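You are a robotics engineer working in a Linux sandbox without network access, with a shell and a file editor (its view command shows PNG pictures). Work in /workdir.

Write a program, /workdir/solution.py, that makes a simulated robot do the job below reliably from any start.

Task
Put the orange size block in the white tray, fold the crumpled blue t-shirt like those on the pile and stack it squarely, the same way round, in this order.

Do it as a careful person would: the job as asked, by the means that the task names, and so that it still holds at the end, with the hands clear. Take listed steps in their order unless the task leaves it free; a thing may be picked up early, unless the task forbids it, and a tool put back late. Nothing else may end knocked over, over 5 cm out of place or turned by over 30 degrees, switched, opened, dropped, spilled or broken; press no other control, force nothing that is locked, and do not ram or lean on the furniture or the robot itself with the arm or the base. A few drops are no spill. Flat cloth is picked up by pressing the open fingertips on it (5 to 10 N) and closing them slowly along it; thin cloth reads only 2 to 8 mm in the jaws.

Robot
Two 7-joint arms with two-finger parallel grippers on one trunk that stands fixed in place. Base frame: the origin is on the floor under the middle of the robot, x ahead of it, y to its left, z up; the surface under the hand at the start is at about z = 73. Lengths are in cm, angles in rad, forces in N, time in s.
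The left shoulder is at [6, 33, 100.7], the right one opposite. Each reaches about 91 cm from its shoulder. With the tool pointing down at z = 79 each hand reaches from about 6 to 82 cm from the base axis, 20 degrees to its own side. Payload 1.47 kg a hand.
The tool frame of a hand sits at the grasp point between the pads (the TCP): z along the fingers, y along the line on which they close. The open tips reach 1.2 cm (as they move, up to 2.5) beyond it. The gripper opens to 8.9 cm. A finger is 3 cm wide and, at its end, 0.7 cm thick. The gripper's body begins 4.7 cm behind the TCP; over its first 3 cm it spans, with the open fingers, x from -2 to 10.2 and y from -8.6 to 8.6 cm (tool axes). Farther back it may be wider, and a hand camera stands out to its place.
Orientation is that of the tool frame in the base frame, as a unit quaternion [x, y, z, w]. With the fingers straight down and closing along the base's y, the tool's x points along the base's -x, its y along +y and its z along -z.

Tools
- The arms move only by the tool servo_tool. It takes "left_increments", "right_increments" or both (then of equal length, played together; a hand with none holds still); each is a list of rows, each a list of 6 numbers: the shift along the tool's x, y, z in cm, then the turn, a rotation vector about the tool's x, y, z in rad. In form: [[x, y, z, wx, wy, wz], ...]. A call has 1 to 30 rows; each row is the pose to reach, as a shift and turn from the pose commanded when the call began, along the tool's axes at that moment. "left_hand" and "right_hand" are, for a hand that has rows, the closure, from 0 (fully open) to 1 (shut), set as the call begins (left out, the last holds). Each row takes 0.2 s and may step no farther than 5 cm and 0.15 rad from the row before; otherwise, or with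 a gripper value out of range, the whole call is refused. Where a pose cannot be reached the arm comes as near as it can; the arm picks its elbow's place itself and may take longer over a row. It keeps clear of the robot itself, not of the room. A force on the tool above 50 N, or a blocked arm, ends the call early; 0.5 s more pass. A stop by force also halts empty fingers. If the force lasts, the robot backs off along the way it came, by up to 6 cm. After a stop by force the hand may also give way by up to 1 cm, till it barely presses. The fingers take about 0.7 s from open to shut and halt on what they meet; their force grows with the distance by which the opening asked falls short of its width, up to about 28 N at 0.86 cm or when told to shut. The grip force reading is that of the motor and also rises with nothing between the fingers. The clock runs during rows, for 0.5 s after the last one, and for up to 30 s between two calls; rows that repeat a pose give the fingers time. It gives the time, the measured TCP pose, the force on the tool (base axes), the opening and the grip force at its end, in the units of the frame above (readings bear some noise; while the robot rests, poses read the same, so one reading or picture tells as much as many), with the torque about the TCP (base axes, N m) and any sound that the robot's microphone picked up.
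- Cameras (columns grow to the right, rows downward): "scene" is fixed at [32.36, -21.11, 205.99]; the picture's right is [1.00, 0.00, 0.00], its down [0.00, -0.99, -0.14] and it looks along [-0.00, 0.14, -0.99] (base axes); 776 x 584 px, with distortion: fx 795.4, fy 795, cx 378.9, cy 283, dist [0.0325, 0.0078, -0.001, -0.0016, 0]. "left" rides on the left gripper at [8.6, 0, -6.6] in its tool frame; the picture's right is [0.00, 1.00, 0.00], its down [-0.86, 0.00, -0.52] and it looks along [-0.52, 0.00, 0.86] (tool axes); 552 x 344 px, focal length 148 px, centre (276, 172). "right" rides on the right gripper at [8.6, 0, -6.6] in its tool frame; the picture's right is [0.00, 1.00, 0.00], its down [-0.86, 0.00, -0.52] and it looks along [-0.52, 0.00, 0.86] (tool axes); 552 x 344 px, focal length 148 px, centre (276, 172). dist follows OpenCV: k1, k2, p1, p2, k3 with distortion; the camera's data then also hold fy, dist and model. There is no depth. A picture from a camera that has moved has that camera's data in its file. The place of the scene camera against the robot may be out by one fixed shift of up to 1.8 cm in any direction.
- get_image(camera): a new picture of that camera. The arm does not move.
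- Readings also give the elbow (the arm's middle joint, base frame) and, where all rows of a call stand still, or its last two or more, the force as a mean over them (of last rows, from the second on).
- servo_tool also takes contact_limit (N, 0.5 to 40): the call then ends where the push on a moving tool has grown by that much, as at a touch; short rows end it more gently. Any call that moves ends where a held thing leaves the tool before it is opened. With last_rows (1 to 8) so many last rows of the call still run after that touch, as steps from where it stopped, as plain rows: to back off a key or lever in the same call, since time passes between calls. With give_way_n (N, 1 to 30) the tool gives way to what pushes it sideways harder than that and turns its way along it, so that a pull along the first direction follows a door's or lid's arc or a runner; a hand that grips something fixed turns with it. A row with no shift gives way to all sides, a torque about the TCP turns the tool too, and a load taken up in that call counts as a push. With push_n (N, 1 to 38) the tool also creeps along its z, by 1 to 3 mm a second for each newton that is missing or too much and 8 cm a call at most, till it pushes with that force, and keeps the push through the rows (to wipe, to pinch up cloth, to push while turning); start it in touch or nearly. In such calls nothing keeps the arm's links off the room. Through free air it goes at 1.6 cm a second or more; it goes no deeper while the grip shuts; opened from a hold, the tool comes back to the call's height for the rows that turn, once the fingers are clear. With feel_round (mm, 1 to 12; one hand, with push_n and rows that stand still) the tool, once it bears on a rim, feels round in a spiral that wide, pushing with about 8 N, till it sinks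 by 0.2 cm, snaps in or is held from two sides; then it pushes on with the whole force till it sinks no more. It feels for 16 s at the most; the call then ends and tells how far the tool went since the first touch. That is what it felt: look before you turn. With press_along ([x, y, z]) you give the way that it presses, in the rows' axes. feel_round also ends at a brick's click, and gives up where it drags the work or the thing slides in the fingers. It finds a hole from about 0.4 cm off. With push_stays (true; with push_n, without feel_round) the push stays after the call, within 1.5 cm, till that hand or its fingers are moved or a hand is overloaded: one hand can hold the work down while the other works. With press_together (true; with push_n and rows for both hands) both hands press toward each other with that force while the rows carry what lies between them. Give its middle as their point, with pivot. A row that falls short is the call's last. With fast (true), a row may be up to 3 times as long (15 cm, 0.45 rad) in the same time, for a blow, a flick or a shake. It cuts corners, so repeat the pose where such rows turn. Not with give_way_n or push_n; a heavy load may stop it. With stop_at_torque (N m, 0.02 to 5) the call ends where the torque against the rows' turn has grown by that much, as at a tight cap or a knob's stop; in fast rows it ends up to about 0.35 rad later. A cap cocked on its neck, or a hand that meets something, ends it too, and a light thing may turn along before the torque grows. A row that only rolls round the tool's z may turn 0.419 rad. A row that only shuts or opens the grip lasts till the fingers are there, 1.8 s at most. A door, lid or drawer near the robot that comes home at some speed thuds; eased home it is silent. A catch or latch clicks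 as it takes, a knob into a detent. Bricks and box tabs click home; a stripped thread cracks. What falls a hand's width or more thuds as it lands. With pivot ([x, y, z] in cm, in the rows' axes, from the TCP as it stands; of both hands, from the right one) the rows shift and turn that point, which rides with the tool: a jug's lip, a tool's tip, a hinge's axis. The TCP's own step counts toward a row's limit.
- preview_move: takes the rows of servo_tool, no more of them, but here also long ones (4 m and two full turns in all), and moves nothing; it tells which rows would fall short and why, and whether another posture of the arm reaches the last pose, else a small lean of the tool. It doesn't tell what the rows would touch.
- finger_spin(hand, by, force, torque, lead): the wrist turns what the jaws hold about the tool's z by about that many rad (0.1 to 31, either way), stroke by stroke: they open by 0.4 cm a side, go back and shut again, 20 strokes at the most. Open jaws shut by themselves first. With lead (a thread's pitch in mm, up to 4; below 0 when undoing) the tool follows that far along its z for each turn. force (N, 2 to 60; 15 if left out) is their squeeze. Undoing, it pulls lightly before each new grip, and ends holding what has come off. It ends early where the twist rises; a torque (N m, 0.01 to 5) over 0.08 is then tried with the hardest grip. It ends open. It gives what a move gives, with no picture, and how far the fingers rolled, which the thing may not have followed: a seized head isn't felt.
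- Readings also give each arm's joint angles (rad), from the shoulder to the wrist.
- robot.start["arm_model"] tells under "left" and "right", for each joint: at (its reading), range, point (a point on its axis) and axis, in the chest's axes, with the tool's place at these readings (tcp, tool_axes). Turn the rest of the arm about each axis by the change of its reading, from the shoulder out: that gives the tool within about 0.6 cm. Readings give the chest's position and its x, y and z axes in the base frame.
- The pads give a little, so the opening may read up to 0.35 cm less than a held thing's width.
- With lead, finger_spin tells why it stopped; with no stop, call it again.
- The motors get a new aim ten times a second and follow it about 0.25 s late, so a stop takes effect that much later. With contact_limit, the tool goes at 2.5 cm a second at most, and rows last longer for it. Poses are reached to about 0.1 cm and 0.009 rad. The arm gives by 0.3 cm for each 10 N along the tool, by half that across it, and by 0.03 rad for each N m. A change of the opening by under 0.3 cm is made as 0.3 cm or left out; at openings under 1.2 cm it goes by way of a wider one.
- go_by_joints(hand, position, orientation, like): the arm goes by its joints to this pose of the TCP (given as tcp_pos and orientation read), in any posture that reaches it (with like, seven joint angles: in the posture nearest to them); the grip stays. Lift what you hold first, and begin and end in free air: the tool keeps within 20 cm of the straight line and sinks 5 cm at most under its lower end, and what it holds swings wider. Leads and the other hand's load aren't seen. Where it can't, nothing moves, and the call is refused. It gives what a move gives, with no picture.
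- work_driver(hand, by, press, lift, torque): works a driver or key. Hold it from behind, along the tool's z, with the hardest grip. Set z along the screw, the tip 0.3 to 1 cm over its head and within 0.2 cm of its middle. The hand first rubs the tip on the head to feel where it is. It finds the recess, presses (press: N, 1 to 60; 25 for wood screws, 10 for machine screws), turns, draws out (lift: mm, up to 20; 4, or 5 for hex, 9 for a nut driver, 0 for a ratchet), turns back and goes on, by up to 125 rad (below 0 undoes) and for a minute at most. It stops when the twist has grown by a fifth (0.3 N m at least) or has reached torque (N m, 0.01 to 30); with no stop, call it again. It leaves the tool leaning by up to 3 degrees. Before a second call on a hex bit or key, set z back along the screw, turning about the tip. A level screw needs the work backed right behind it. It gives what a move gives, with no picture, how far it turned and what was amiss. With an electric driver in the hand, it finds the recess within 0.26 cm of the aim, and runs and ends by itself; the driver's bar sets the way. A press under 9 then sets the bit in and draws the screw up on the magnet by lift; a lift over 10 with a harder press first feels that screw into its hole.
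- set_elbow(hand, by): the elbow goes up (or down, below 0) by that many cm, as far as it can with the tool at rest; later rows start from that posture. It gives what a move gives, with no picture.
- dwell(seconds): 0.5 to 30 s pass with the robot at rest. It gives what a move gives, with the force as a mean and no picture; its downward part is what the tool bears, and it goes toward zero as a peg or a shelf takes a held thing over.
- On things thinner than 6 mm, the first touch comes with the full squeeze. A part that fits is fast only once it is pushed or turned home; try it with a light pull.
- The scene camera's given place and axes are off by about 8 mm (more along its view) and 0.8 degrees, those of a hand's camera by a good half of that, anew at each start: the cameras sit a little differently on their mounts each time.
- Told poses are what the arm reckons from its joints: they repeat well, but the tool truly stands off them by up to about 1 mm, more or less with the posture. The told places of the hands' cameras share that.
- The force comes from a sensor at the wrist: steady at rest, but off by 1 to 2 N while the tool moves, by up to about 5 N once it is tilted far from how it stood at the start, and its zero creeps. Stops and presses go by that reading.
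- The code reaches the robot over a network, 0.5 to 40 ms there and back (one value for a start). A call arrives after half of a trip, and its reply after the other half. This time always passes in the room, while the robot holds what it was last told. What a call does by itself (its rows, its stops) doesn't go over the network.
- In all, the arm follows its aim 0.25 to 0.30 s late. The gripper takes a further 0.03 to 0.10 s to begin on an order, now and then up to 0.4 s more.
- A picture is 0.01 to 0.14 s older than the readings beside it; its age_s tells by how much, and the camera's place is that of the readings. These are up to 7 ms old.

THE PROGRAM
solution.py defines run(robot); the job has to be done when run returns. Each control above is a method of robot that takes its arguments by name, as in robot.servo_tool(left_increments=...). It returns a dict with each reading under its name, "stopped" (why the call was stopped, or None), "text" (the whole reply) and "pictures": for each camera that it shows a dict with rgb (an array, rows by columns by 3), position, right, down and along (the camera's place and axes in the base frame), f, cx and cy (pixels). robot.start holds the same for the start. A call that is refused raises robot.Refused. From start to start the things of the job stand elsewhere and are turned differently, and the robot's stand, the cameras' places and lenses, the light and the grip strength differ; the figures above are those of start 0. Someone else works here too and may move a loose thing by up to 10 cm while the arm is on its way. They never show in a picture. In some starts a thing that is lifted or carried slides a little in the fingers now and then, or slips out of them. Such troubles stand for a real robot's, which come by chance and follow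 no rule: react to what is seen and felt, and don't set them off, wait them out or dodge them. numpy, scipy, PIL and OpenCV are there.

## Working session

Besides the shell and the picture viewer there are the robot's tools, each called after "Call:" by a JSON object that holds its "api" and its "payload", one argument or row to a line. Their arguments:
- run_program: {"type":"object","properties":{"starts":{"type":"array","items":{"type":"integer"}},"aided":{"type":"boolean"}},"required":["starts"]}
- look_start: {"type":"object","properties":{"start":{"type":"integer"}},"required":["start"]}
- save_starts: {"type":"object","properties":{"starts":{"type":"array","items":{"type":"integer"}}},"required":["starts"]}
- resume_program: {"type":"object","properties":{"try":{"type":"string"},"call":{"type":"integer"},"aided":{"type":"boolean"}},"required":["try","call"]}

Start 0 reads:
time_s: 0.0
left_tcp_pos: [38.05, 9.16, 110.07]
left_orientation: [0.001, 1.0, 0.0, 0.0]
left_force: [0.0, 0.0, 0.0]
left_ft_torque: [0.0, 0.0, 0.0]
left_finger_gap: 8.88
left_finger_force: 0.0
left_joint angles: [0.67, -0.262, -0.026, 1.93, -0.007, 1.473, -2.498]
left_elbow: [4.1, 34.71, 130.42]
right_tcp_pos: [38.16, -26.14, 107.39]
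right_orientation: [0.0, 1.0, 0.001, 0.0]
right_force: [0.0, 0.0, 0.0]
right_ft_torque: [0.0, 0.0, 0.0]
right_finger_gap: 8.88
right_finger_force: 0.1
right_joint angles: [1.285, -0.771, -0.717, 2.18, -0.476, 1.59, -2.426]
right_elbow: [4.4, -50.81, 124.5]
chest position: [-0.0, 0.0, 100.69]
chest axes: [[1.0, -0.0002, 0.0], [0.0002, 1.0, 0.0], [0.0, 0.0, 1.0]]
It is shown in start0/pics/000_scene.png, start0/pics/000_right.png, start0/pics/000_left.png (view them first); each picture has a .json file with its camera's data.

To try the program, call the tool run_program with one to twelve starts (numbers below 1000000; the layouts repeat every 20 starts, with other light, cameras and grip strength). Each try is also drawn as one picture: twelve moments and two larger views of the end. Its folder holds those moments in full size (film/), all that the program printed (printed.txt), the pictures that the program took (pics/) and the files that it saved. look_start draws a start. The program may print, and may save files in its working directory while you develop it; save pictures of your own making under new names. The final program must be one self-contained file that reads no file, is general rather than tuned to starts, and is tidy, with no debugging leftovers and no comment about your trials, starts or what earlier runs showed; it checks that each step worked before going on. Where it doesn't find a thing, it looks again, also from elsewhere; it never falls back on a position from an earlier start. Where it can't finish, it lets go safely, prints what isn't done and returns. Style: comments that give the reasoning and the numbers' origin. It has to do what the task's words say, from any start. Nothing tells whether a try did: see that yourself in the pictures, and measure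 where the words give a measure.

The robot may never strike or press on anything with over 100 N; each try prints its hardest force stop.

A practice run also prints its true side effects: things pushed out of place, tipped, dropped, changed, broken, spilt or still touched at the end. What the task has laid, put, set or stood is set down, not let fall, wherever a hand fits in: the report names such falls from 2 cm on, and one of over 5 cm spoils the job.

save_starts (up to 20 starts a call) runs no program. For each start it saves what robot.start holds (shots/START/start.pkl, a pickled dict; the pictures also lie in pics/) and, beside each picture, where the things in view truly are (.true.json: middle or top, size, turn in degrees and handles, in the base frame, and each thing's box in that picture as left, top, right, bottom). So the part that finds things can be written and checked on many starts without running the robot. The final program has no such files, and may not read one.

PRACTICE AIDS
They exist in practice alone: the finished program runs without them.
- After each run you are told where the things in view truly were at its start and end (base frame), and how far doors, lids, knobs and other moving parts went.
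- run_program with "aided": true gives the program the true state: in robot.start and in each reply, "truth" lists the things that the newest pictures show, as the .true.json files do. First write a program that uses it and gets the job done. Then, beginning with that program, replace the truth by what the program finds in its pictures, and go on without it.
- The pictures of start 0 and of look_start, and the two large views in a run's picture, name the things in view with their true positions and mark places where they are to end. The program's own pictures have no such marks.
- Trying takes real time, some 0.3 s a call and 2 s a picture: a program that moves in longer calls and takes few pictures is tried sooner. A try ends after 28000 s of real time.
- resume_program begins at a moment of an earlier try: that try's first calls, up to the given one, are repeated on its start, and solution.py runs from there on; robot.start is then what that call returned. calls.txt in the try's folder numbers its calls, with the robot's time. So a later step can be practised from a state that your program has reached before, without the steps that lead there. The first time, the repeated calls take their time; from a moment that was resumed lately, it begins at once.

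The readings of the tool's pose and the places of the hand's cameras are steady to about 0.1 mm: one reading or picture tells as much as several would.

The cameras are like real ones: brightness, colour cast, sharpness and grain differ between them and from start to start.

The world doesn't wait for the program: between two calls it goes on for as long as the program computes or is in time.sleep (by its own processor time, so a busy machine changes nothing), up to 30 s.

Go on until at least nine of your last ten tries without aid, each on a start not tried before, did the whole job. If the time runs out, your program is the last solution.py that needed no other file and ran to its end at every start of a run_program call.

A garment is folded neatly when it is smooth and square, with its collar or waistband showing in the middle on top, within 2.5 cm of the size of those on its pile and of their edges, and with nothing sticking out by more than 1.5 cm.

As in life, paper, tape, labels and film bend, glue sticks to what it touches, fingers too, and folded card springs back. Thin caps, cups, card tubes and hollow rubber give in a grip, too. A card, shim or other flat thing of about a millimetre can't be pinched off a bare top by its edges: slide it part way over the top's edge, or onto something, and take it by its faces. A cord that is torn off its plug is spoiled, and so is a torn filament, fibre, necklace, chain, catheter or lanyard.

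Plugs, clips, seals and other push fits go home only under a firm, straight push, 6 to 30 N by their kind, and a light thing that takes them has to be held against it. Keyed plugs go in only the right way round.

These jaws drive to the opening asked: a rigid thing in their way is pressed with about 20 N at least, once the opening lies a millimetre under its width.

```bash
cd /workdir; ls -laR . | head -50; cat start0/pics/*.json; nproc; free -g; python3 -c "import cv2, numpy, scipy; print(cv2.__version__, numpy.__version__, scipy.__version__)"; python3 --version
```

```text
.:
total 16
drwxr-xr-x  4 agent agent 4096 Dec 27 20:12 .
drwxr-xr-x 22 root  root  4096 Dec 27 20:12 ..
drwxr-xr-x  2 agent agent 4096 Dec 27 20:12 pics
drwxr-xr-x  3 agent agent 4096 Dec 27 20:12 start0

./pics:
total 8
drwxr-xr-x 2 agent agent 4096 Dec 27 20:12 .
drwxr-xr-x 4 agent agent 4096 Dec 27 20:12 ..

./start0:
total 12
drwxr-xr-x 3 agent agent 4096 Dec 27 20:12 .
drwxr-xr-x 4 agent agent 4096 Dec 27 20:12 ..
drwxr-xr-x 2 agent agent 4096 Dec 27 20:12 pics

./start0/pics:
total 1240
drwxr-xr-x 2 agent agent   4096 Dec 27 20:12 .
drwxr-xr-x 3 agent agent   4096 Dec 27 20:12 ..
-rw-r--r-- 1 agent agent    192 Jan  1  1970 000_left.json
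-rw-r--r-- 1 agent agent 302610 Jan  1  1970 000_left.png
-rw-r--r-- 1 agent agent    191 Jan  1  1970 000_right.json
-rw-r--r-- 1 agent agent 271640 Jan  1  1970 000_right.png
-rw-r--r-- 1 agent agent    271 Jan  1  1970 000_scene.json
-rw-r--r-- 1 agent agent 671183 Jan  1  1970 000_scene.png
{"position": [29.43, 9.2, 116.72], "right": [0.0016, 1.0, 0.0004], "down": [0.8562, -0.0016, 0.5168], "along": [0.5168, -0.0004, -0.8562], "f": 148.0, "cx": 276.0, "cy": 172.0, "age_s": 0.034}{"position": [29.5, -26.1, 113.97], "right": [0.0009, 1.0, 0.002], "down": [0.8559, -0.0018, 0.5172], "along": [0.5172, 0.0014, -0.8559], "f": 148.0, "cx": 276.0, "cy": 172.0, "age_s": 0.027}{"position": [32.36, -21.11, 205.99], "right": [1.0, 0.0013, 0.0], "down": [0.0013, -0.9904, -0.1381], "along": [-0.0002, 0.1381, -0.9904], "f": 795.4, "cx": 378.9, "cy": 283.0, "fy": 795.0, "dist": [0.0325, 0.0078, -0.001, -0.0016, 0], "model": "radial", "age_s": 0.014}2
               total        used        free      shared  buff/cache   available
Mem:               3           0           3           0           0           3
Swap:              0           0           0
4.12.0 2.3.5 1.16.1
Python 3.13.15
```

View /workdir/start0/pics/000_scene.png

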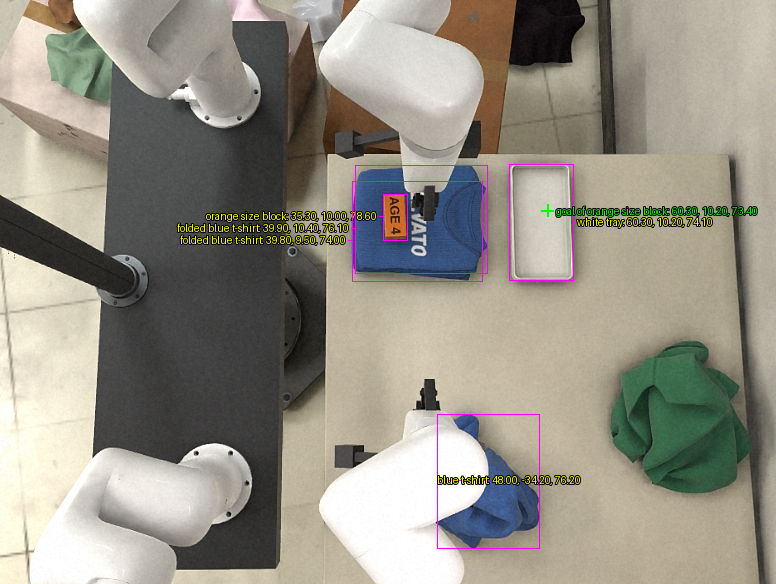

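View /workdir/start0/pics/000_right.png

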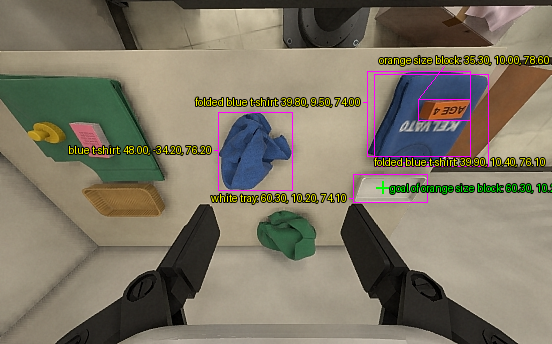

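View /workdir/start0/pics/000_left.png

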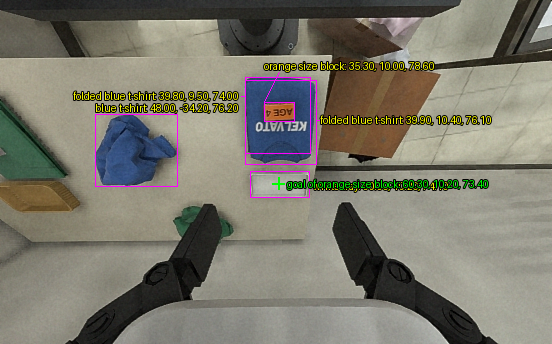

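Call:
{"api": "save_starts", "payload": {
  "starts": [0,1,2,3,4,5,6,7,8,9,10,11,12,13,14,15,16,17,18,19]
}}

```text
shots/0: start.pkl, pics/000_scene.true.json, pics/000_right.true.json, pics/000_left.true.json
shots/1: start.pkl, pics/000_scene.true.json, pics/000_right.true.json, pics/000_left.true.json
shots/2: start.pkl, pics/000_scene.true.json, pics/000_right.true.json, pics/000_left.true.json
shots/3: start.pkl, pics/000_scene.true.json, pics/000_right.true.json, pics/000_left.true.json
shots/4: start.pkl, pics/000_scene.true.json, pics/000_right.true.json, pics/000_left.true.json
shots/5: start.pkl, pics/000_scene.true.json, pics/000_right.true.json, pics/000_left.true.json
shots/6: start.pkl, pics/000_scene.true.json, pics/000_right.true.json, pics/000_left.true.json
shots/7: start.pkl, pics/000_scene.true.json, pics/000_right.true.json, pics/000_left.true.json
shots/8: start.pkl, pics/000_scene.true.json, pics/000_right.true.json, pics/000_left.true.json
shots/9: start.pkl, pics/000_scene.true.json, pics/000_right.true.json, pics/000_left.true.json
shots/10: start.pkl, pics/000_scene.true.json, pics/000_right.true.json, pics/000_left.true.json
shots/11: start.pkl, pics/000_scene.true.json, pics/000_right.true.json, pics/000_left.true.json
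shots/12: start.pkl, pics/000_scene.true.json, pics/000_right.true.json, pics/000_left.true.json
shots/13: start.pkl, pics/000_scene.true.json, pics/000_right.true.json, pics/000_left.true.json
shots/14: start.pkl, pics/000_scene.true.json, pics/000_right.true.json, pics/000_left.true.json
shots/15: start.pkl, pics/000_scene.true.json, pics/000_right.true.json, pics/000_left.true.json
shots/16: start.pkl, pics/000_scene.true.json, pics/000_right.true.json, pics/000_left.true.json
shots/17: start.pkl, pics/000_scene.true.json, pics/000_right.true.json, pics/000_left.true.json
shots/18: start.pkl, pics/000_scene.true.json, pics/000_right.true.json, pics/000_left.true.json
shots/19: start.pkl, pics/000_scene.true.json, pics/000_right.true.json, pics/000_left.true.json
```

```bash
cd /workdir; ls shots/0 shots/0/pics; cat shots/0/pics/000_scene.true.json; echo; cat shots/0/pics/000_right.true.json; echo; python3 -c "
import pickle
s=pickle.load(open('shots/0/start.pkl','rb'))
for k,v in s.items():
    if k=='pictures':
        for c,p in v.items(): print(c,{a:(b.shape if a=='rgb' else b) for a,b in p.items()})
    else: print(k,v)
"
mkdir -p dev; python3 -c "
import cv2,numpy as np
for g in range(0,20,4):
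    ims=[cv2.imread(f'shots/{i}/pics/000_scene.png') for i in range(g,g+4)]
    cv2.imwrite(f'dev/m{g}.png',np.vstack([np.hstack(ims[:2]),np.hstack(ims[2:])]))
"
```

```text
shots/0:
pics
start.pkl

shots/0/pics:
000_left.json
000_left.png
000_left.true.json
000_right.json
000_right.png
000_right.true.json
000_scene.json
000_scene.png
000_scene.true.json
{"time_s": 0.0, "things": [{"name": "orange size block", "centre": [35.3, 10.0, 78.6], "size": [7.0, 3.5, 2.8], "yaw": -87.0, "tilt": 0, "foot_top_z": [77.2, 80.0], "box": [383, 194, 407, 240]}, {"name": "team tee tray", "top": [60.3, 10.2, 73.4], "size": [19.4, 9.4], "yaw": -90.0}, {"name": "blue t-shirt", "centre": [48.0, -34.2, 76.2], "corners": [[58.7, -35.9, 73.4], [47.8, -22.3, 73.5], [36.6, -31.2, 73.3], [48.0, -43.5, 73.6]], "top_z": 83.9, "own_corners": [[47.1, -38.5, 73.1], [45.2, -33.6, 73.2], [46.8, -22.9, 73.1], [53.5, -38.0, 73.1]], "lies_open": 0.2, "neck": [48.3, -30.7, 77.3], "box": [437, 414, 539, 548]}, {"name": "folded blue t-shirt", "centre": [39.9, 10.4, 76.1], "size": [18.9, 22.9, 2.1], "yaw": -90.0, "tilt": 0, "foot_top_z": [75.1, 77.2], "box": [355, 165, 487, 273]}, {"name": "folded blue t-shirt", "centre": [39.8, 9.5, 74.0], "size": [18.9, 22.9, 2.1], "yaw": -93.0, "tilt": 0, "foot_top_z": [72.8, 75.2], "box": [352, 181, 482, 281]}, {"name": "white tray", "centre": [60.3, 10.2, 74.1], "size": [20.0, 10.0, 2.2], "yaw": -90.0, "tilt": 0, "foot_top_z": [73.0, 75.2], "box": [509, 164, 573, 280]}]}
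{"time_s": 0.0, "things": [{"name": "orange size block", "centre": [35.3, 10.0, 78.6], "size": [7.0, 3.5, 2.8], "yaw": -87.0, "tilt": 0, "foot_top_z": [77.2, 80.0], "box": [418, 99, 470, 120]}, {"name": "team tee tray", "top": [60.3, 10.2, 73.4], "size": [19.4, 9.4], "yaw": -90.0}, {"name": "blue t-shirt", "centre": [48.0, -34.2, 76.2], "corners": [[58.7, -35.9, 73.4], [47.8, -22.3, 73.5], [36.6, -31.2, 73.3], [48.0, -43.5, 73.6]], "top_z": 83.9, "own_corners": [[47.1, -38.5, 73.1], [45.2, -33.6, 73.2], [46.8, -22.9, 73.1], [53.5, -38.0, 73.1]], "lies_open": 0.2, "neck": [48.3, -30.7, 77.3], "box": [218, 112, 292, 190]}, {"name": "folded blue t-shirt", "centre": [39.9, 10.4, 76.1], "size": [18.9, 22.9, 2.1], "yaw": -90.0, "tilt": 0, "foot_top_z": [75.1, 77.2], "box": [374, 74, 488, 166]}, {"name": "folded blue t-shirt", "centre": [39.8, 9.5, 74.0], "size": [18.9, 22.9, 2.1], "yaw": -93.0, "tilt": 0, "foot_top_z": [72.8, 75.2], "box": [367, 71, 470, 156]}, {"name": "white tray", "centre": [60.3, 10.2, 74.1], "size": [20.0, 10.0, 2.2], "yaw": -90.0, "tilt": 0, "foot_top_z": [73.0, 75.2], "box": [353, 174, 427, 202]}]}
stopped None
text time_s: 0.0
left_tcp_pos: [38.05, 9.16, 110.07]
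left_orientation: [0.001, 1.0, 0.0, 0.0]
left_force: [0.0, 0.0, 0.0]
left_ft_torque: [0.0, 0.0, 0.0]
left_finger_gap: 8.88
left_finger_force: 0.0
left_joint angles: [0.67, -0.262, -0.026, 1.93, -0.007, 1.473, -2.498]
left_elbow: [4.1, 34.71, 130.42]
right_tcp_pos: [38.16, -26.14, 107.39]
right_orientation: [0.0, 1.0, 0.001, 0.0]
right_force: [0.0, 0.0, 0.0]
right_ft_torque: [0.0, 0.0, 0.0]
right_finger_gap: 8.88
right_finger_force: 0.1
right_joint angles: [1.285, -0.771, -0.717, 2.18, -0.476, 1.59, -2.426]
right_elbow: [4.4, -50.81, 124.5]
chest position: [-0.0, 0.0, 100.69]
chest axes: [[1.0, -0.0002, 0.0], [0.0002, 1.0, 0.0], [0.0, 0.0, 1.0]]
time_s 0.0
left_tcp_pos [38.05, 9.16, 110.07]
left_orientation [0.001, 1.0, 0.0, 0.0]
left_force [0.0, 0.0, 0.0]
left_ft_torque [0.0, 0.0, 0.0]
left_finger_gap 8.88
left_finger_force 0.0
left_joint angles [0.67, -0.262, -0.026, 1.93, -0.007, 1.473, -2.498]
left_elbow [4.1, 34.71, 130.42]
right_tcp_pos [38.16, -26.14, 107.39]
right_orientation [0.0, 1.0, 0.001, 0.0]
right_force [0.0, 0.0, 0.0]
right_ft_torque [0.0, 0.0, 0.0]
right_finger_gap 8.88
right_finger_force 0.1
right_joint angles [1.285, -0.771, -0.717, 2.18, -0.476, 1.59, -2.426]
right_elbow [4.4, -50.81, 124.5]
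chest position [-0.0, 0.0, 100.69]
chest axes [[1.0, -0.0002, 0.0], [0.0002, 1.0, 0.0], [0.0, 0.0, 1.0]]
scene {'position': array([ 32.36, -21.11, 205.99]), 'right': array([1.    , 0.0013, 0.    ]), 'down': array([ 0.0013, -0.9904, -0.1381]), 'along': array([-2.000e-04,  1.381e-01, -9.904e-01]), 'f': 795.4, 'cx': 378.9, 'cy': 283.0, 'fy': 795.0, 'dist': array([ 0.0325,  0.0078, -0.001 , -0.0016,  0.    ]), 'model': 'radial', 'age_s': 0.014, 'rgb': (584, 776, 3)}
right {'position': array([ 29.5 , -26.1 , 113.97]), 'right': array([9.e-04, 1.e+00, 2.e-03]), 'down': array([ 0.8559, -0.0018,  0.5172]), 'along': array([ 0.5172,  0.0014, -0.8559]), 'f': 148.0, 'cx': 276.0, 'cy': 172.0, 'age_s': 0.027, 'rgb': (344, 552, 3)}
left {'position': array([ 29.43,   9.2 , 116.72]), 'right': array([1.6e-03, 1.0e+00, 4.0e-04]), 'down': array([ 0.8562, -0.0016,  0.5168]), 'along': array([ 5.168e-01, -4.000e-04, -8.562e-01]), 'f': 148.0, 'cx': 276.0, 'cy': 172.0, 'age_s': 0.034, 'rgb': (344, 552, 3)}
arm_model {'left': {'at': [0.67056, -0.26197, -0.0267, 1.93016, -0.00681, 1.47306, -2.49687], 'range': [[-3.05433, 3.05433], [-2.02458, 2.05949], [-3.05433, 3.05433], [-0.05236, 3.15905], [-3.05433, 3.05433], [-1.65806, 3.10669], [-3.05433, 3.05433]], 'point': [[6.0, 33.0, 0.0], [6.0, 33.0, 0.0], [0.06, 37.71, 28.3], [4.11, 34.67, 29.66], [31.98, 13.76, 34.04], [31.98, 13.76, 34.04], [38.05, 9.19, 24.34]], 'axis': [[0.0, 0.0, -1.0], [0.6214, 0.7835, 0.0], [0.2029, -0.1609, -0.9659], [0.601, 0.7993, -0.0069], [-0.7951, 0.5987, 0.0973], [0.6015, 0.7989, -0.0002], [-0.0001, 0.0003, 1.0]], 'slides': [False, False, False, False, False, False, False], 'tcp': [38.05, 9.18, 9.36], 'tool_axes': [[-1.0, 0.0007, -0.0001], [0.0007, 1.0, -0.0003], [0.0001, -0.0003, -1.0]]}, 'right': {'at': [1.28543, -0.77126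, -0.7175, 2.17992, -0.47595, 1.59017, -2.42618], 'range': [[-3.05433, 3.05433], [-2.02458, 2.05949], [-3.05433, 3.05433], [-0.05236, 3.15905], [-3.05433, 3.05433], [-1.65806, 3.10669], [-3.05433, 3.05433]], 'point': [[6.0, -33.0, 0.0], [6.0, -33.0, 0.0], [0.25, -52.6, 21.01], [4.36, -50.85, 23.77], [32.42, -31.15, 31.36], [32.42, -31.15, 31.36], [38.17, -26.16, 21.67]], 'axis': [[0.0, 0.0, 1.0], [-0.9596, 0.2815, 0.0], [-0.1962, -0.6689, 0.717], [-0.5903, 0.6645, 0.4583], [0.7545, 0.656, 0.0206], [-0.6562, 0.7546, 0.0002], [0.0007, 0.0009, -1.0]], 'slides': [False, False, False, False, False, False, False], 'tcp': [38.18, -26.14, 6.69], 'tool_axes': [[-1.0, -0.0003, -0.0007], [-0.0003, 1.0, 0.0009], [0.0007, 0.0009, -1.0]]}}
```

View /workdir/dev/m0.png

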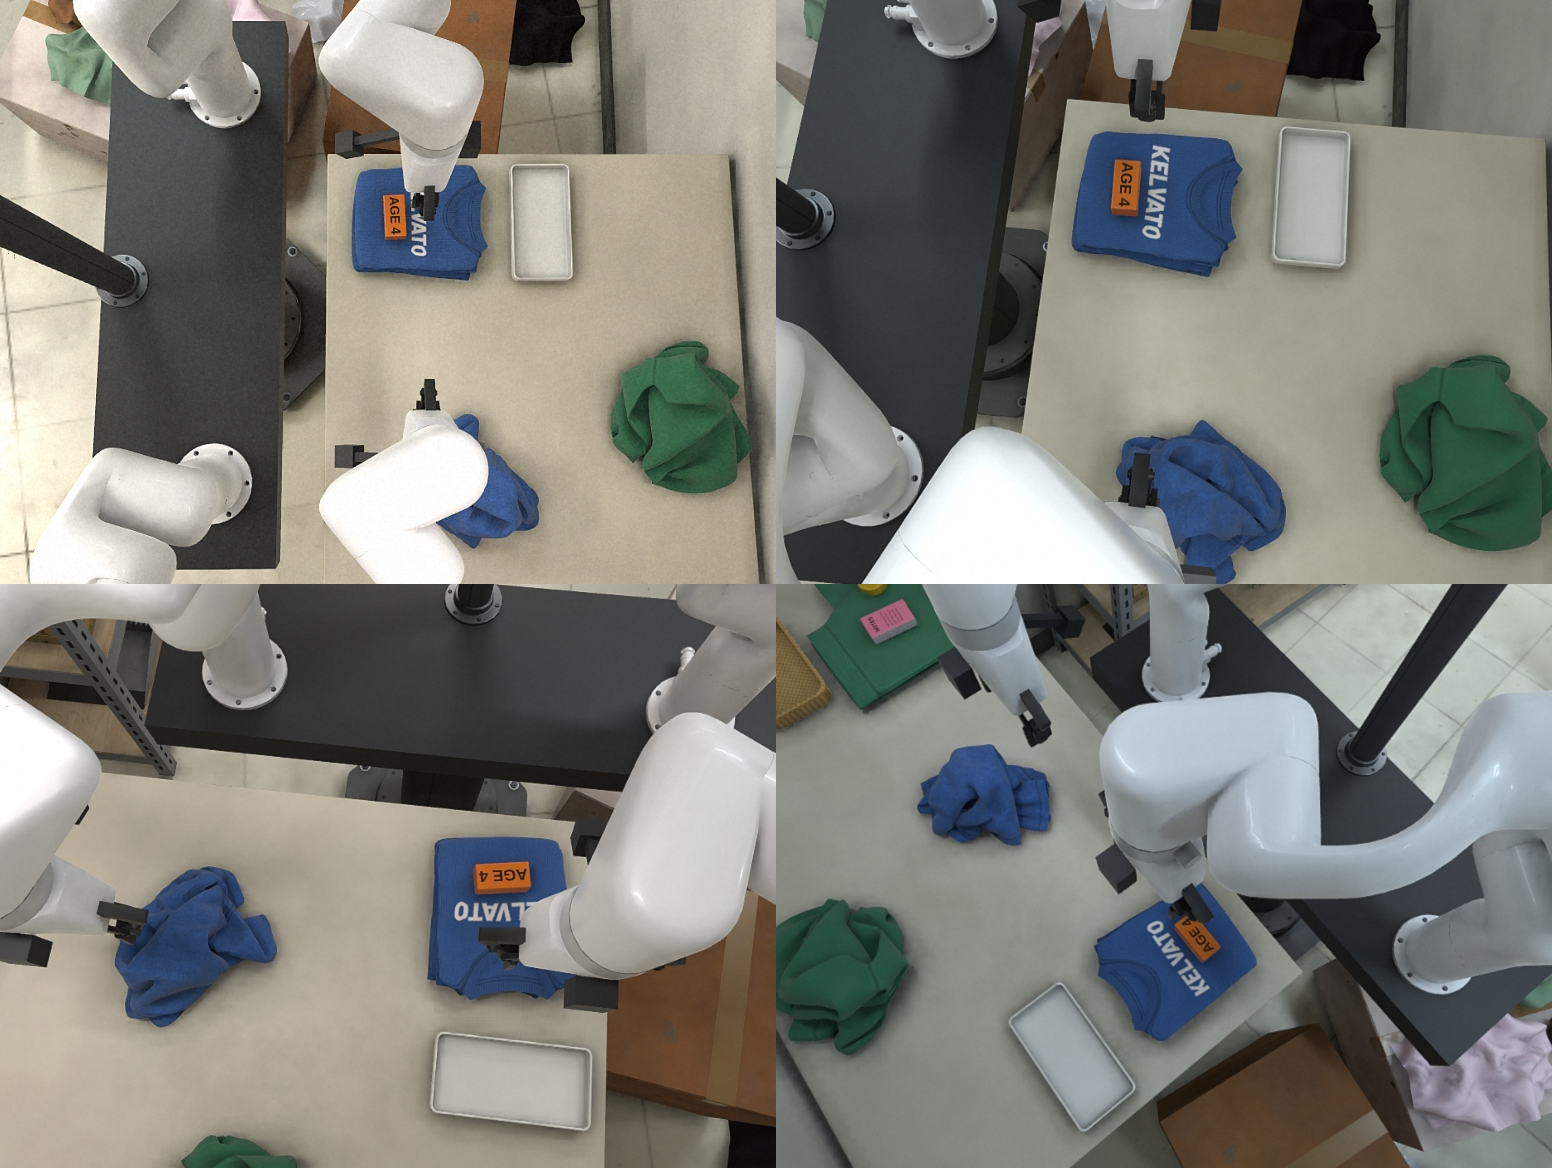

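View /workdir/dev/m4.png

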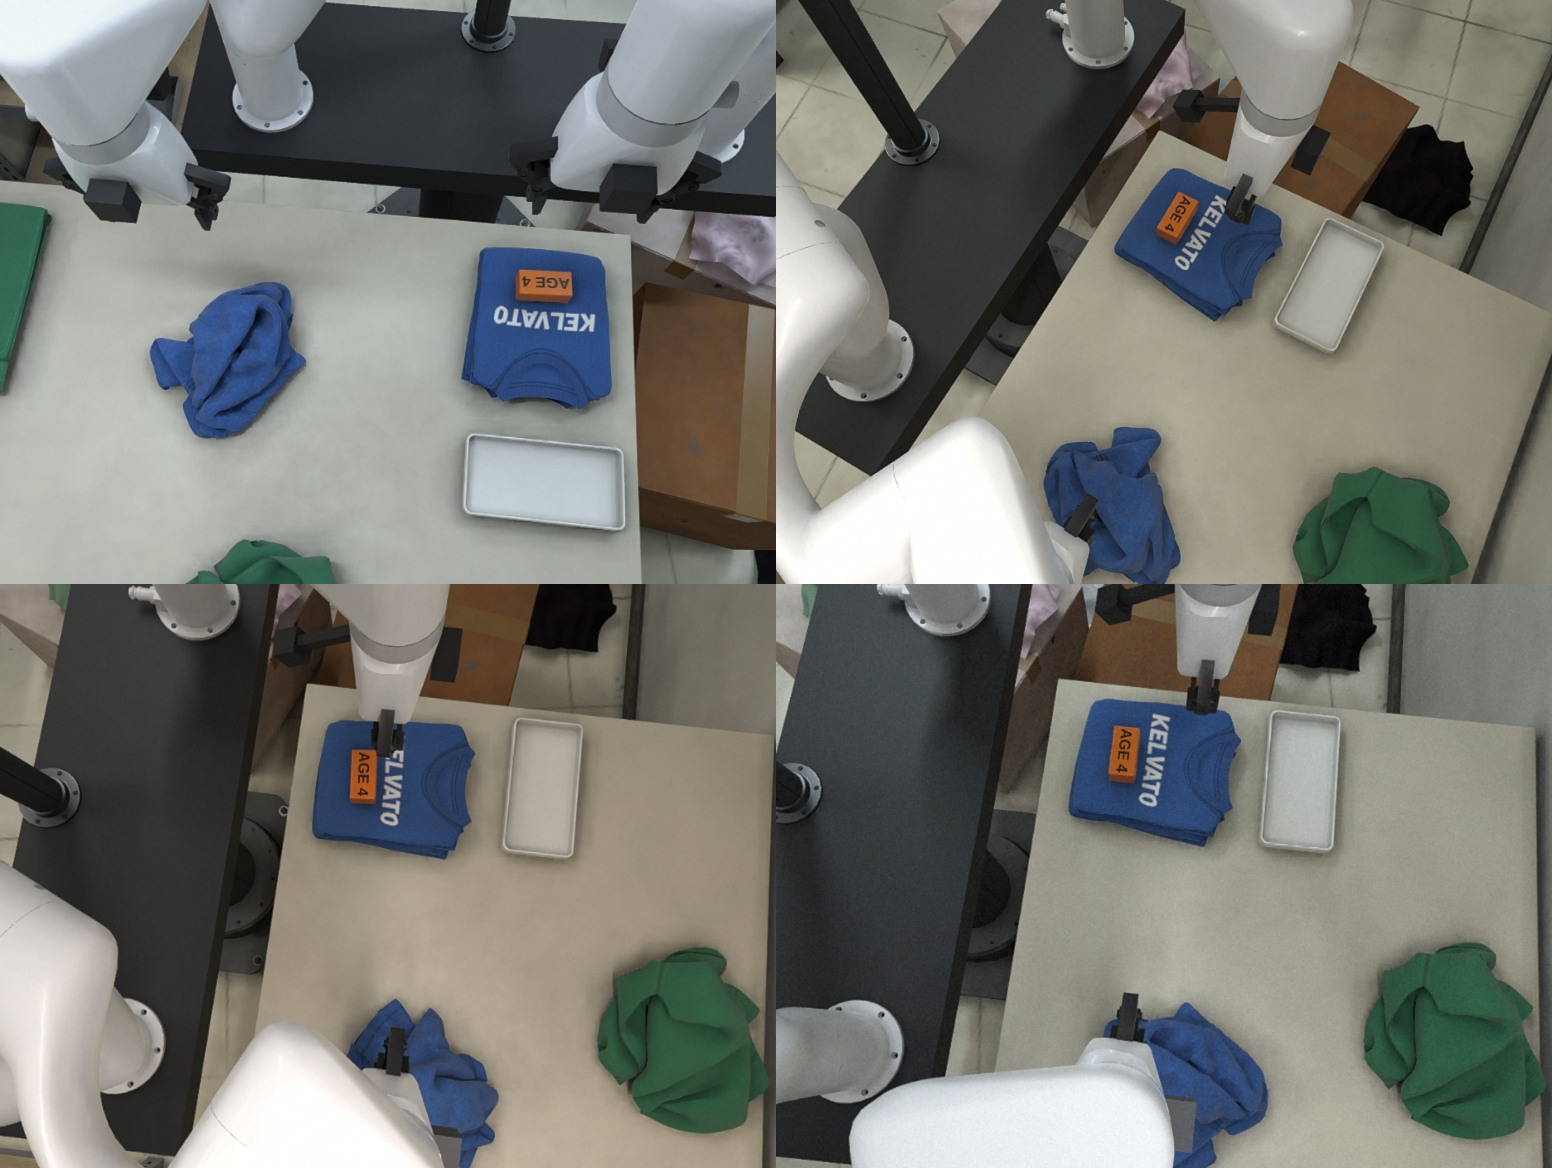

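View /workdir/dev/m8.png

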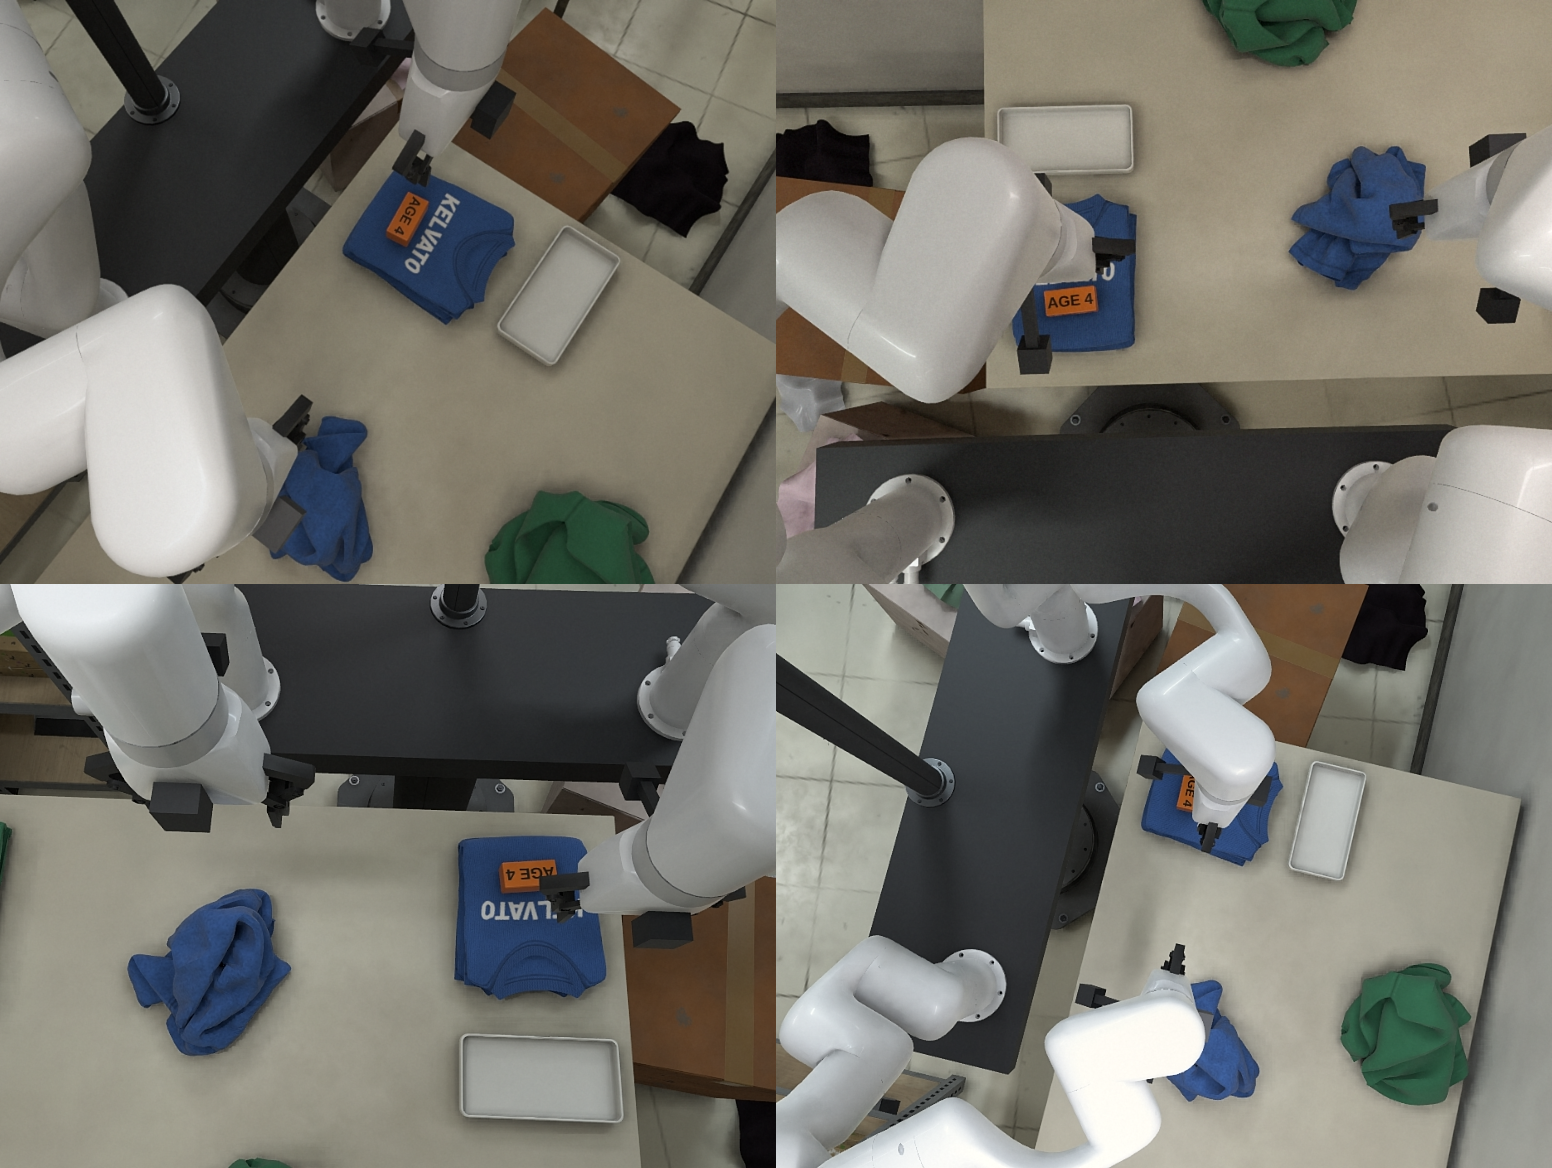

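```bash
cd /workdir; python3 -c "
import json,pickle
for i in range(20):
    s=pickle.load(open(f'shots/{i}/start.pkl','rb'))
    print(i,'cam',s['pictures']['scene']['position'],s['pictures']['scene']['f'],s['left_tcp_pos'],s['right_tcp_pos'],s['chest position'])
    d={}
    for c in ['scene','left','right']:
        for t in json.load(open(f'shots/{i}/pics/000_{c}.true.json'))['things']:
            d[(t['name'],str(t.get('centre')))]=t
    for t in d.values():
        if t['name']=='team tee tray': continue
        print('   ',t['name'],t.get('centre'),t.get('size'),t.get('yaw'),t.get('lies_open',''),t.get('top_z',''))
"
```

```text
0 cam [ 32.36 -21.11 205.99] 795.4 [38.05, 9.16, 110.07] [38.16, -26.14, 107.39] [-0.0, 0.0, 100.69]
    orange size block [35.3, 10.0, 78.6] [7.0, 3.5, 2.8] -87.0  
    blue t-shirt [48.0, -34.2, 76.2] None None 0.2 83.9
    folded blue t-shirt [39.9, 10.4, 76.1] [18.9, 22.9, 2.1] -90.0  
    folded blue t-shirt [39.8, 9.5, 74.0] [18.9, 22.9, 2.1] -93.0  
    white tray [60.3, 10.2, 74.1] [20.0, 10.0, 2.2] -90.0  
1 cam [ 42.73 -25.91 170.4 ] 711.0 [38.23, 8.4, 109.58] [41.03, -35.55, 109.61] [0.01, -0.01, 100.69]
    orange size block [34.5, 7.4, 78.6] [7.0, 3.5, 2.8] -88.0  
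    blue t-shirt [47.5, -31.4, 76.2] None None 0.19 83.9
    folded blue t-shirt [39.1, 7.7, 76.1] [18.9, 22.9, 2.1] -91.0  
    folded blue t-shirt [39.0, 6.7, 74.0] [18.9, 22.9, 2.1] -94.0  
    white tray [60.3, 10.2, 74.1] [20.0, 10.0, 2.2] -90.0  
2 cam [ 61.04  -7.54 169.68] 712.4 [49.05, 9.21, 103.11] [50.15, -37.25, 100.23] [-0.0, 0.01, 100.71]
    orange size block [35.0, 6.7, 78.6] [7.0, 3.5, 2.8] -81.0  
    blue t-shirt [48.1, -34.2, 76.2] None None 0.2 83.9
    folded blue t-shirt [39.5, 7.6, 76.1] [18.9, 22.9, 2.1] -83.0  
    folded blue t-shirt [39.7, 7.2, 74.0] [18.9, 22.9, 2.1] -86.0  
    white tray [60.3, 10.2, 74.1] [20.0, 10.0, 2.2] -90.0  
    green shorts [81.9, -21.3, 76.5] None None 0.17 85.1
    notepad [42.3, -72.8, 77.1] [5.0, 8.5, 1.8] -95.0  
3 cam [ 49.85  16.91 167.22] 578.4 [39.06, 2.87, 105.54] [39.01, -24.8, 104.52] [0.0, 0.01, 100.69]
    orange size block [34.9, 8.4, 78.6] [7.0, 3.5, 2.8] -90.0  
    blue t-shirt [47.7, -33.7, 76.2] None None 0.2 83.8
    folded blue t-shirt [39.5, 8.6, 76.1] [18.9, 22.9, 2.1] -93.0  
    folded blue t-shirt [39.3, 7.5, 74.0] [18.9, 22.9, 2.1] -95.0  
    white tray [60.3, 10.2, 74.1] [20.0, 10.0, 2.2] -90.0  
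4 cam [ 68.76  -8.83 165.97] 699.2 [38.55, 6.94, 109.39] [40.4, -34.93, 103.32] [-0.0, 0.01, 100.71]
    orange size block [35.4, 9.0, 78.6] [7.0, 3.5, 2.8] -88.0  
    blue t-shirt [47.5, -31.4, 76.2] None None 0.19 83.9
    folded blue t-shirt [40.0, 9.3, 76.1] [18.9, 22.9, 2.1] -91.0  
    folded blue t-shirt [39.9, 8.4, 74.0] [18.9, 22.9, 2.1] -93.0  
    white tray [60.3, 10.2, 74.1] [20.0, 10.0, 2.2] -90.0  
5 cam [ 53.68 -32.9  170.71] 677.2 [45.94, 5.29, 102.02] [47.74, -42.7, 101.34] [0.0, 0.01, 100.72]
    orange size block [35.5, 7.0, 78.6] [7.0, 3.5, 2.8] -90.0  
    blue t-shirt [48.0, -34.2, 76.2] None None 0.2 83.9
    folded blue t-shirt [40.1, 7.1, 76.1] [18.9, 22.9, 2.1] -93.0  
    folded blue t-shirt [39.9, 6.0, 74.0] [18.9, 22.9, 2.1] -96.0  
    white tray [60.3, 10.2, 74.1] [20.0, 10.0, 2.2] -90.0  
    notepad [42.3, -72.8, 77.1] [5.0, 8.5, 1.8] -95.0  
    folded green shorts [42.5, -77.4, 75.4] [31.7, 27.8, 1.6] -89.0  
    folded green shorts [40.7, -78.9, 73.8] [31.7, 27.8, 1.6] -91.0  
6 cam [ 41.91 -19.32 170.78] 688.5 [38.29, 8.06, 105.55] [42.41, -32.46, 105.88] [0.02, 0.0, 100.7]
    orange size block [34.6, 7.4, 78.6] [7.0, 3.5, 2.8] -85.0  
    blue t-shirt [47.7, -33.7, 76.2] None None 0.2 83.8
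    folded blue t-shirt [39.2, 8.0, 76.1] [18.9, 22.9, 2.1] -88.0  
    folded blue t-shirt [39.2, 7.2, 74.0] [18.9, 22.9, 2.1] -91.0  
    white tray [60.3, 10.2, 74.1] [20.0, 10.0, 2.2] -90.0  
7 cam [ 42.65 -26.87 168.57] 705.5 [44.98, 11.0, 102.14] [41.74, -32.79, 106.05] [0.0, 0.0, 100.69]
    orange size block [35.6, 9.5, 78.6] [7.0, 3.5, 2.8] -90.0  
    blue t-shirt [47.5, -31.4, 76.2] None None 0.19 83.9
    folded blue t-shirt [40.2, 9.7, 76.1] [18.9, 22.9, 2.1] -92.0  
    folded blue t-shirt [40.1, 8.6, 74.0] [18.9, 22.9, 2.1] -95.0  
    white tray [60.3, 10.2, 74.1] [20.0, 10.0, 2.2] -90.0  
8 cam [ 51.52 -24.96 168.65] 648.7 [38.76, 5.66, 105.99] [44.54, -33.11, 106.11] [-0.0, -0.0, 100.72]
    orange size block [35.9, 5.5, 78.6] [7.0, 3.5, 2.8] -83.0  
    blue t-shirt [48.1, -34.2, 76.2] None None 0.2 83.9
    folded blue t-shirt [40.5, 6.3, 76.1] [18.9, 22.9, 2.1] -85.0  
    folded blue t-shirt [40.7, 5.7, 74.0] [18.9, 22.9, 2.1] -88.0  
    white tray [60.3, 10.2, 74.1] [20.0, 10.0, 2.2] -90.0  
9 cam [ 30.86  -3.15 171.16] 655.8 [38.4, 7.66, 106.17] [41.62, -33.45, 102.31] [-0.01, 0.0, 100.71]
    orange size block [35.9, 9.2, 78.6] [7.0, 3.5, 2.8] -85.0  
    blue t-shirt [47.7, -33.7, 76.2] None None 0.2 83.8
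    folded blue t-shirt [40.6, 9.8, 76.1] [18.9, 22.9, 2.1] -88.0  
    folded blue t-shirt [40.5, 9.0, 74.0] [18.9, 22.9, 2.1] -90.0  
    white tray [60.3, 10.2, 74.1] [20.0, 10.0, 2.2] -90.0  
10 cam [ 61.83 -10.28 167.05] 679.7 [44.81, 11.5, 101.78] [39.23, -24.63, 110.19] [-0.0, 0.0, 100.71]
    orange size block [35.1, 8.7, 78.6] [7.0, 3.5, 2.8] -84.0  
    blue t-shirt [47.5, -31.4, 76.2] None None 0.19 83.9
    folded blue t-shirt [39.7, 9.3, 76.1] [18.9, 22.9, 2.1] -87.0  
    folded blue t-shirt [39.8, 8.6, 74.0] [18.9, 22.9, 2.1] -90.0  
    white tray [60.3, 10.2, 74.1] [20.0, 10.0, 2.2] -90.0  
11 cam [ 35.97 -14.97 206.66] 741.1 [38.99, 3.74, 105.86] [38.58, -25.56, 106.67] [0.01, -0.01, 100.7]
    orange size block [35.4, 8.9, 78.6] [7.0, 3.5, 2.8] -89.0  
    blue t-shirt [48.0, -34.2, 76.2] None None 0.2 83.9
    folded blue t-shirt [40.0, 9.2, 76.1] [18.9, 22.9, 2.1] -92.0  
    folded blue t-shirt [39.9, 8.1, 74.0] [18.9, 22.9, 2.1] -95.0  
    white tray [60.3, 10.2, 74.1] [20.0, 10.0, 2.2] -90.0  
12 cam [ 33.92 -30.18 167.29] 658.2 [38.46, 7.48, 108.16] [39.08, -24.82, 105.4] [0.02, 0.0, 100.69]
    orange size block [35.4, 9.1, 78.6] [7.0, 3.5, 2.8] -89.0  
    blue t-shirt [47.9, -31.9, 76.2] None None 0.21 83.8
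    folded blue t-shirt [40.1, 9.4, 76.1] [18.9, 22.9, 2.1] -92.0  
    folded blue t-shirt [39.9, 8.3, 74.0] [18.9, 22.9, 2.1] -94.0  
    white tray [60.3, 10.2, 74.1] [20.0, 10.0, 2.2] -90.0  
13 cam [ 44.49   1.91 170.48] 588.1 [44.99, 10.8, 105.26] [39.2, -24.63, 110.3] [0.01, -0.01, 100.7]
    orange size block [35.3, 3.2, 78.6] [7.0, 3.5, 2.8] -84.0  
    blue t-shirt [47.9, -31.9, 76.2] None None 0.21 83.8
    folded blue t-shirt [39.9, 3.9, 76.1] [18.9, 22.9, 2.1] -86.0  
    folded blue t-shirt [40.1, 3.2, 74.0] [18.9, 22.9, 2.1] -89.0  
    white tray [60.3, 10.2, 74.1] [20.0, 10.0, 2.2] -90.0  
14 cam [ 47.94 -25.08 169.34] 616.8 [38.56, 7.15, 109.5] [40.76, -32.68, 107.58] [-0.01, -0.0, 100.68]
    orange size block [34.9, 6.1, 78.6] [7.0, 3.5, 2.8] -86.0  
    blue t-shirt [48.0, -34.2, 76.2] None None 0.2 83.9
    folded blue t-shirt [39.5, 6.6, 76.1] [18.9, 22.9, 2.1] -88.0  
    folded blue t-shirt [39.4, 5.8, 74.0] [18.9, 22.9, 2.1] -91.0  
    white tray [60.3, 10.2, 74.1] [20.0, 10.0, 2.2] -90.0  
15 cam [ 58.77   5.89 168.  ] 602.5 [38.54, 7.08, 106.02] [46.92, -32.51, 104.29] [0.0, -0.01, 100.7]
    orange size block [35.8, 10.2, 78.6] [7.0, 3.5, 2.8] -86.0  
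    blue t-shirt [48.0, -34.2, 76.2] None None 0.2 83.9
    folded blue t-shirt [40.4, 10.7, 76.1] [18.9, 22.9, 2.1] -89.0  
    folded blue t-shirt [40.3, 9.9, 74.0] [18.9, 22.9, 2.1] -91.0  
    white tray [60.3, 10.2, 74.1] [20.0, 10.0, 2.2] -90.0  
16 cam [ 10.56 -12.89 169.51] 765.3 [47.92, 11.05, 103.97] [50.13, -40.76, 108.14] [0.02, -0.01, 100.7]
    orange size block [35.8, 10.2, 78.6] [7.0, 3.5, 2.8] -86.0  
    blue t-shirt [47.9, -31.9, 76.2] None None 0.21 83.8
    folded blue t-shirt [40.4, 10.7, 76.1] [18.9, 22.9, 2.1] -89.0  
    folded blue t-shirt [40.3, 9.9, 74.0] [18.9, 22.9, 2.1] -91.0  
    white tray [60.3, 10.2, 74.1] [20.0, 10.0, 2.2] -90.0  
17 cam [ 11.11 -18.35 166.31] 795.4 [50.82, 3.03, 102.81] [39.49, -24.21, 106.3] [-0.0, -0.0, 100.71]
    orange size block [35.8, 10.2, 78.6] [7.0, 3.5, 2.8] -86.0  
    blue t-shirt [48.0, -34.2, 76.2] None None 0.2 83.9
    folded blue t-shirt [40.4, 10.7, 76.1] [18.9, 22.9, 2.1] -89.0  
    folded blue t-shirt [40.3, 9.9, 74.0] [18.9, 22.9, 2.1] -91.0  
    white tray [60.3, 10.2, 74.1] [20.0, 10.0, 2.2] -90.0  
18 cam [ 32.47 -39.48 200.53] 795.4 [38.91, 4.33, 108.71] [39.58, -24.05, 110.27] [0.0, -0.0, 100.7]
    orange size block [35.8, 10.2, 78.6] [7.0, 3.5, 2.8] -86.0  
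    blue t-shirt [47.5, -31.4, 76.2] None None 0.19 83.9
    folded blue t-shirt [40.4, 10.7, 76.1] [18.9, 22.9, 2.1] -89.0  
    folded blue t-shirt [40.3, 9.9, 74.0] [18.9, 22.9, 2.1] -91.0  
    white tray [60.3, 10.2, 74.1] [20.0, 10.0, 2.2] -90.0  
19 cam [ 62.86  12.41 165.16] 582.0 [39.12, 2.74, 107.86] [43.95, -27.72, 100.07] [0.01, -0.01, 100.7]
    orange size block [35.8, 10.2, 78.6] [7.0, 3.5, 2.8] -86.0  
    blue t-shirt [47.7, -33.7, 76.2] None None 0.2 83.8
    folded blue t-shirt [40.4, 10.7, 76.1] [18.9, 22.9, 2.1] -89.0  
    folded blue t-shirt [40.3, 9.9, 74.0] [18.9, 22.9, 2.1] -91.0  
    white tray [60.3, 10.2, 74.1] [20.0, 10.0, 2.2] -90.0  
```

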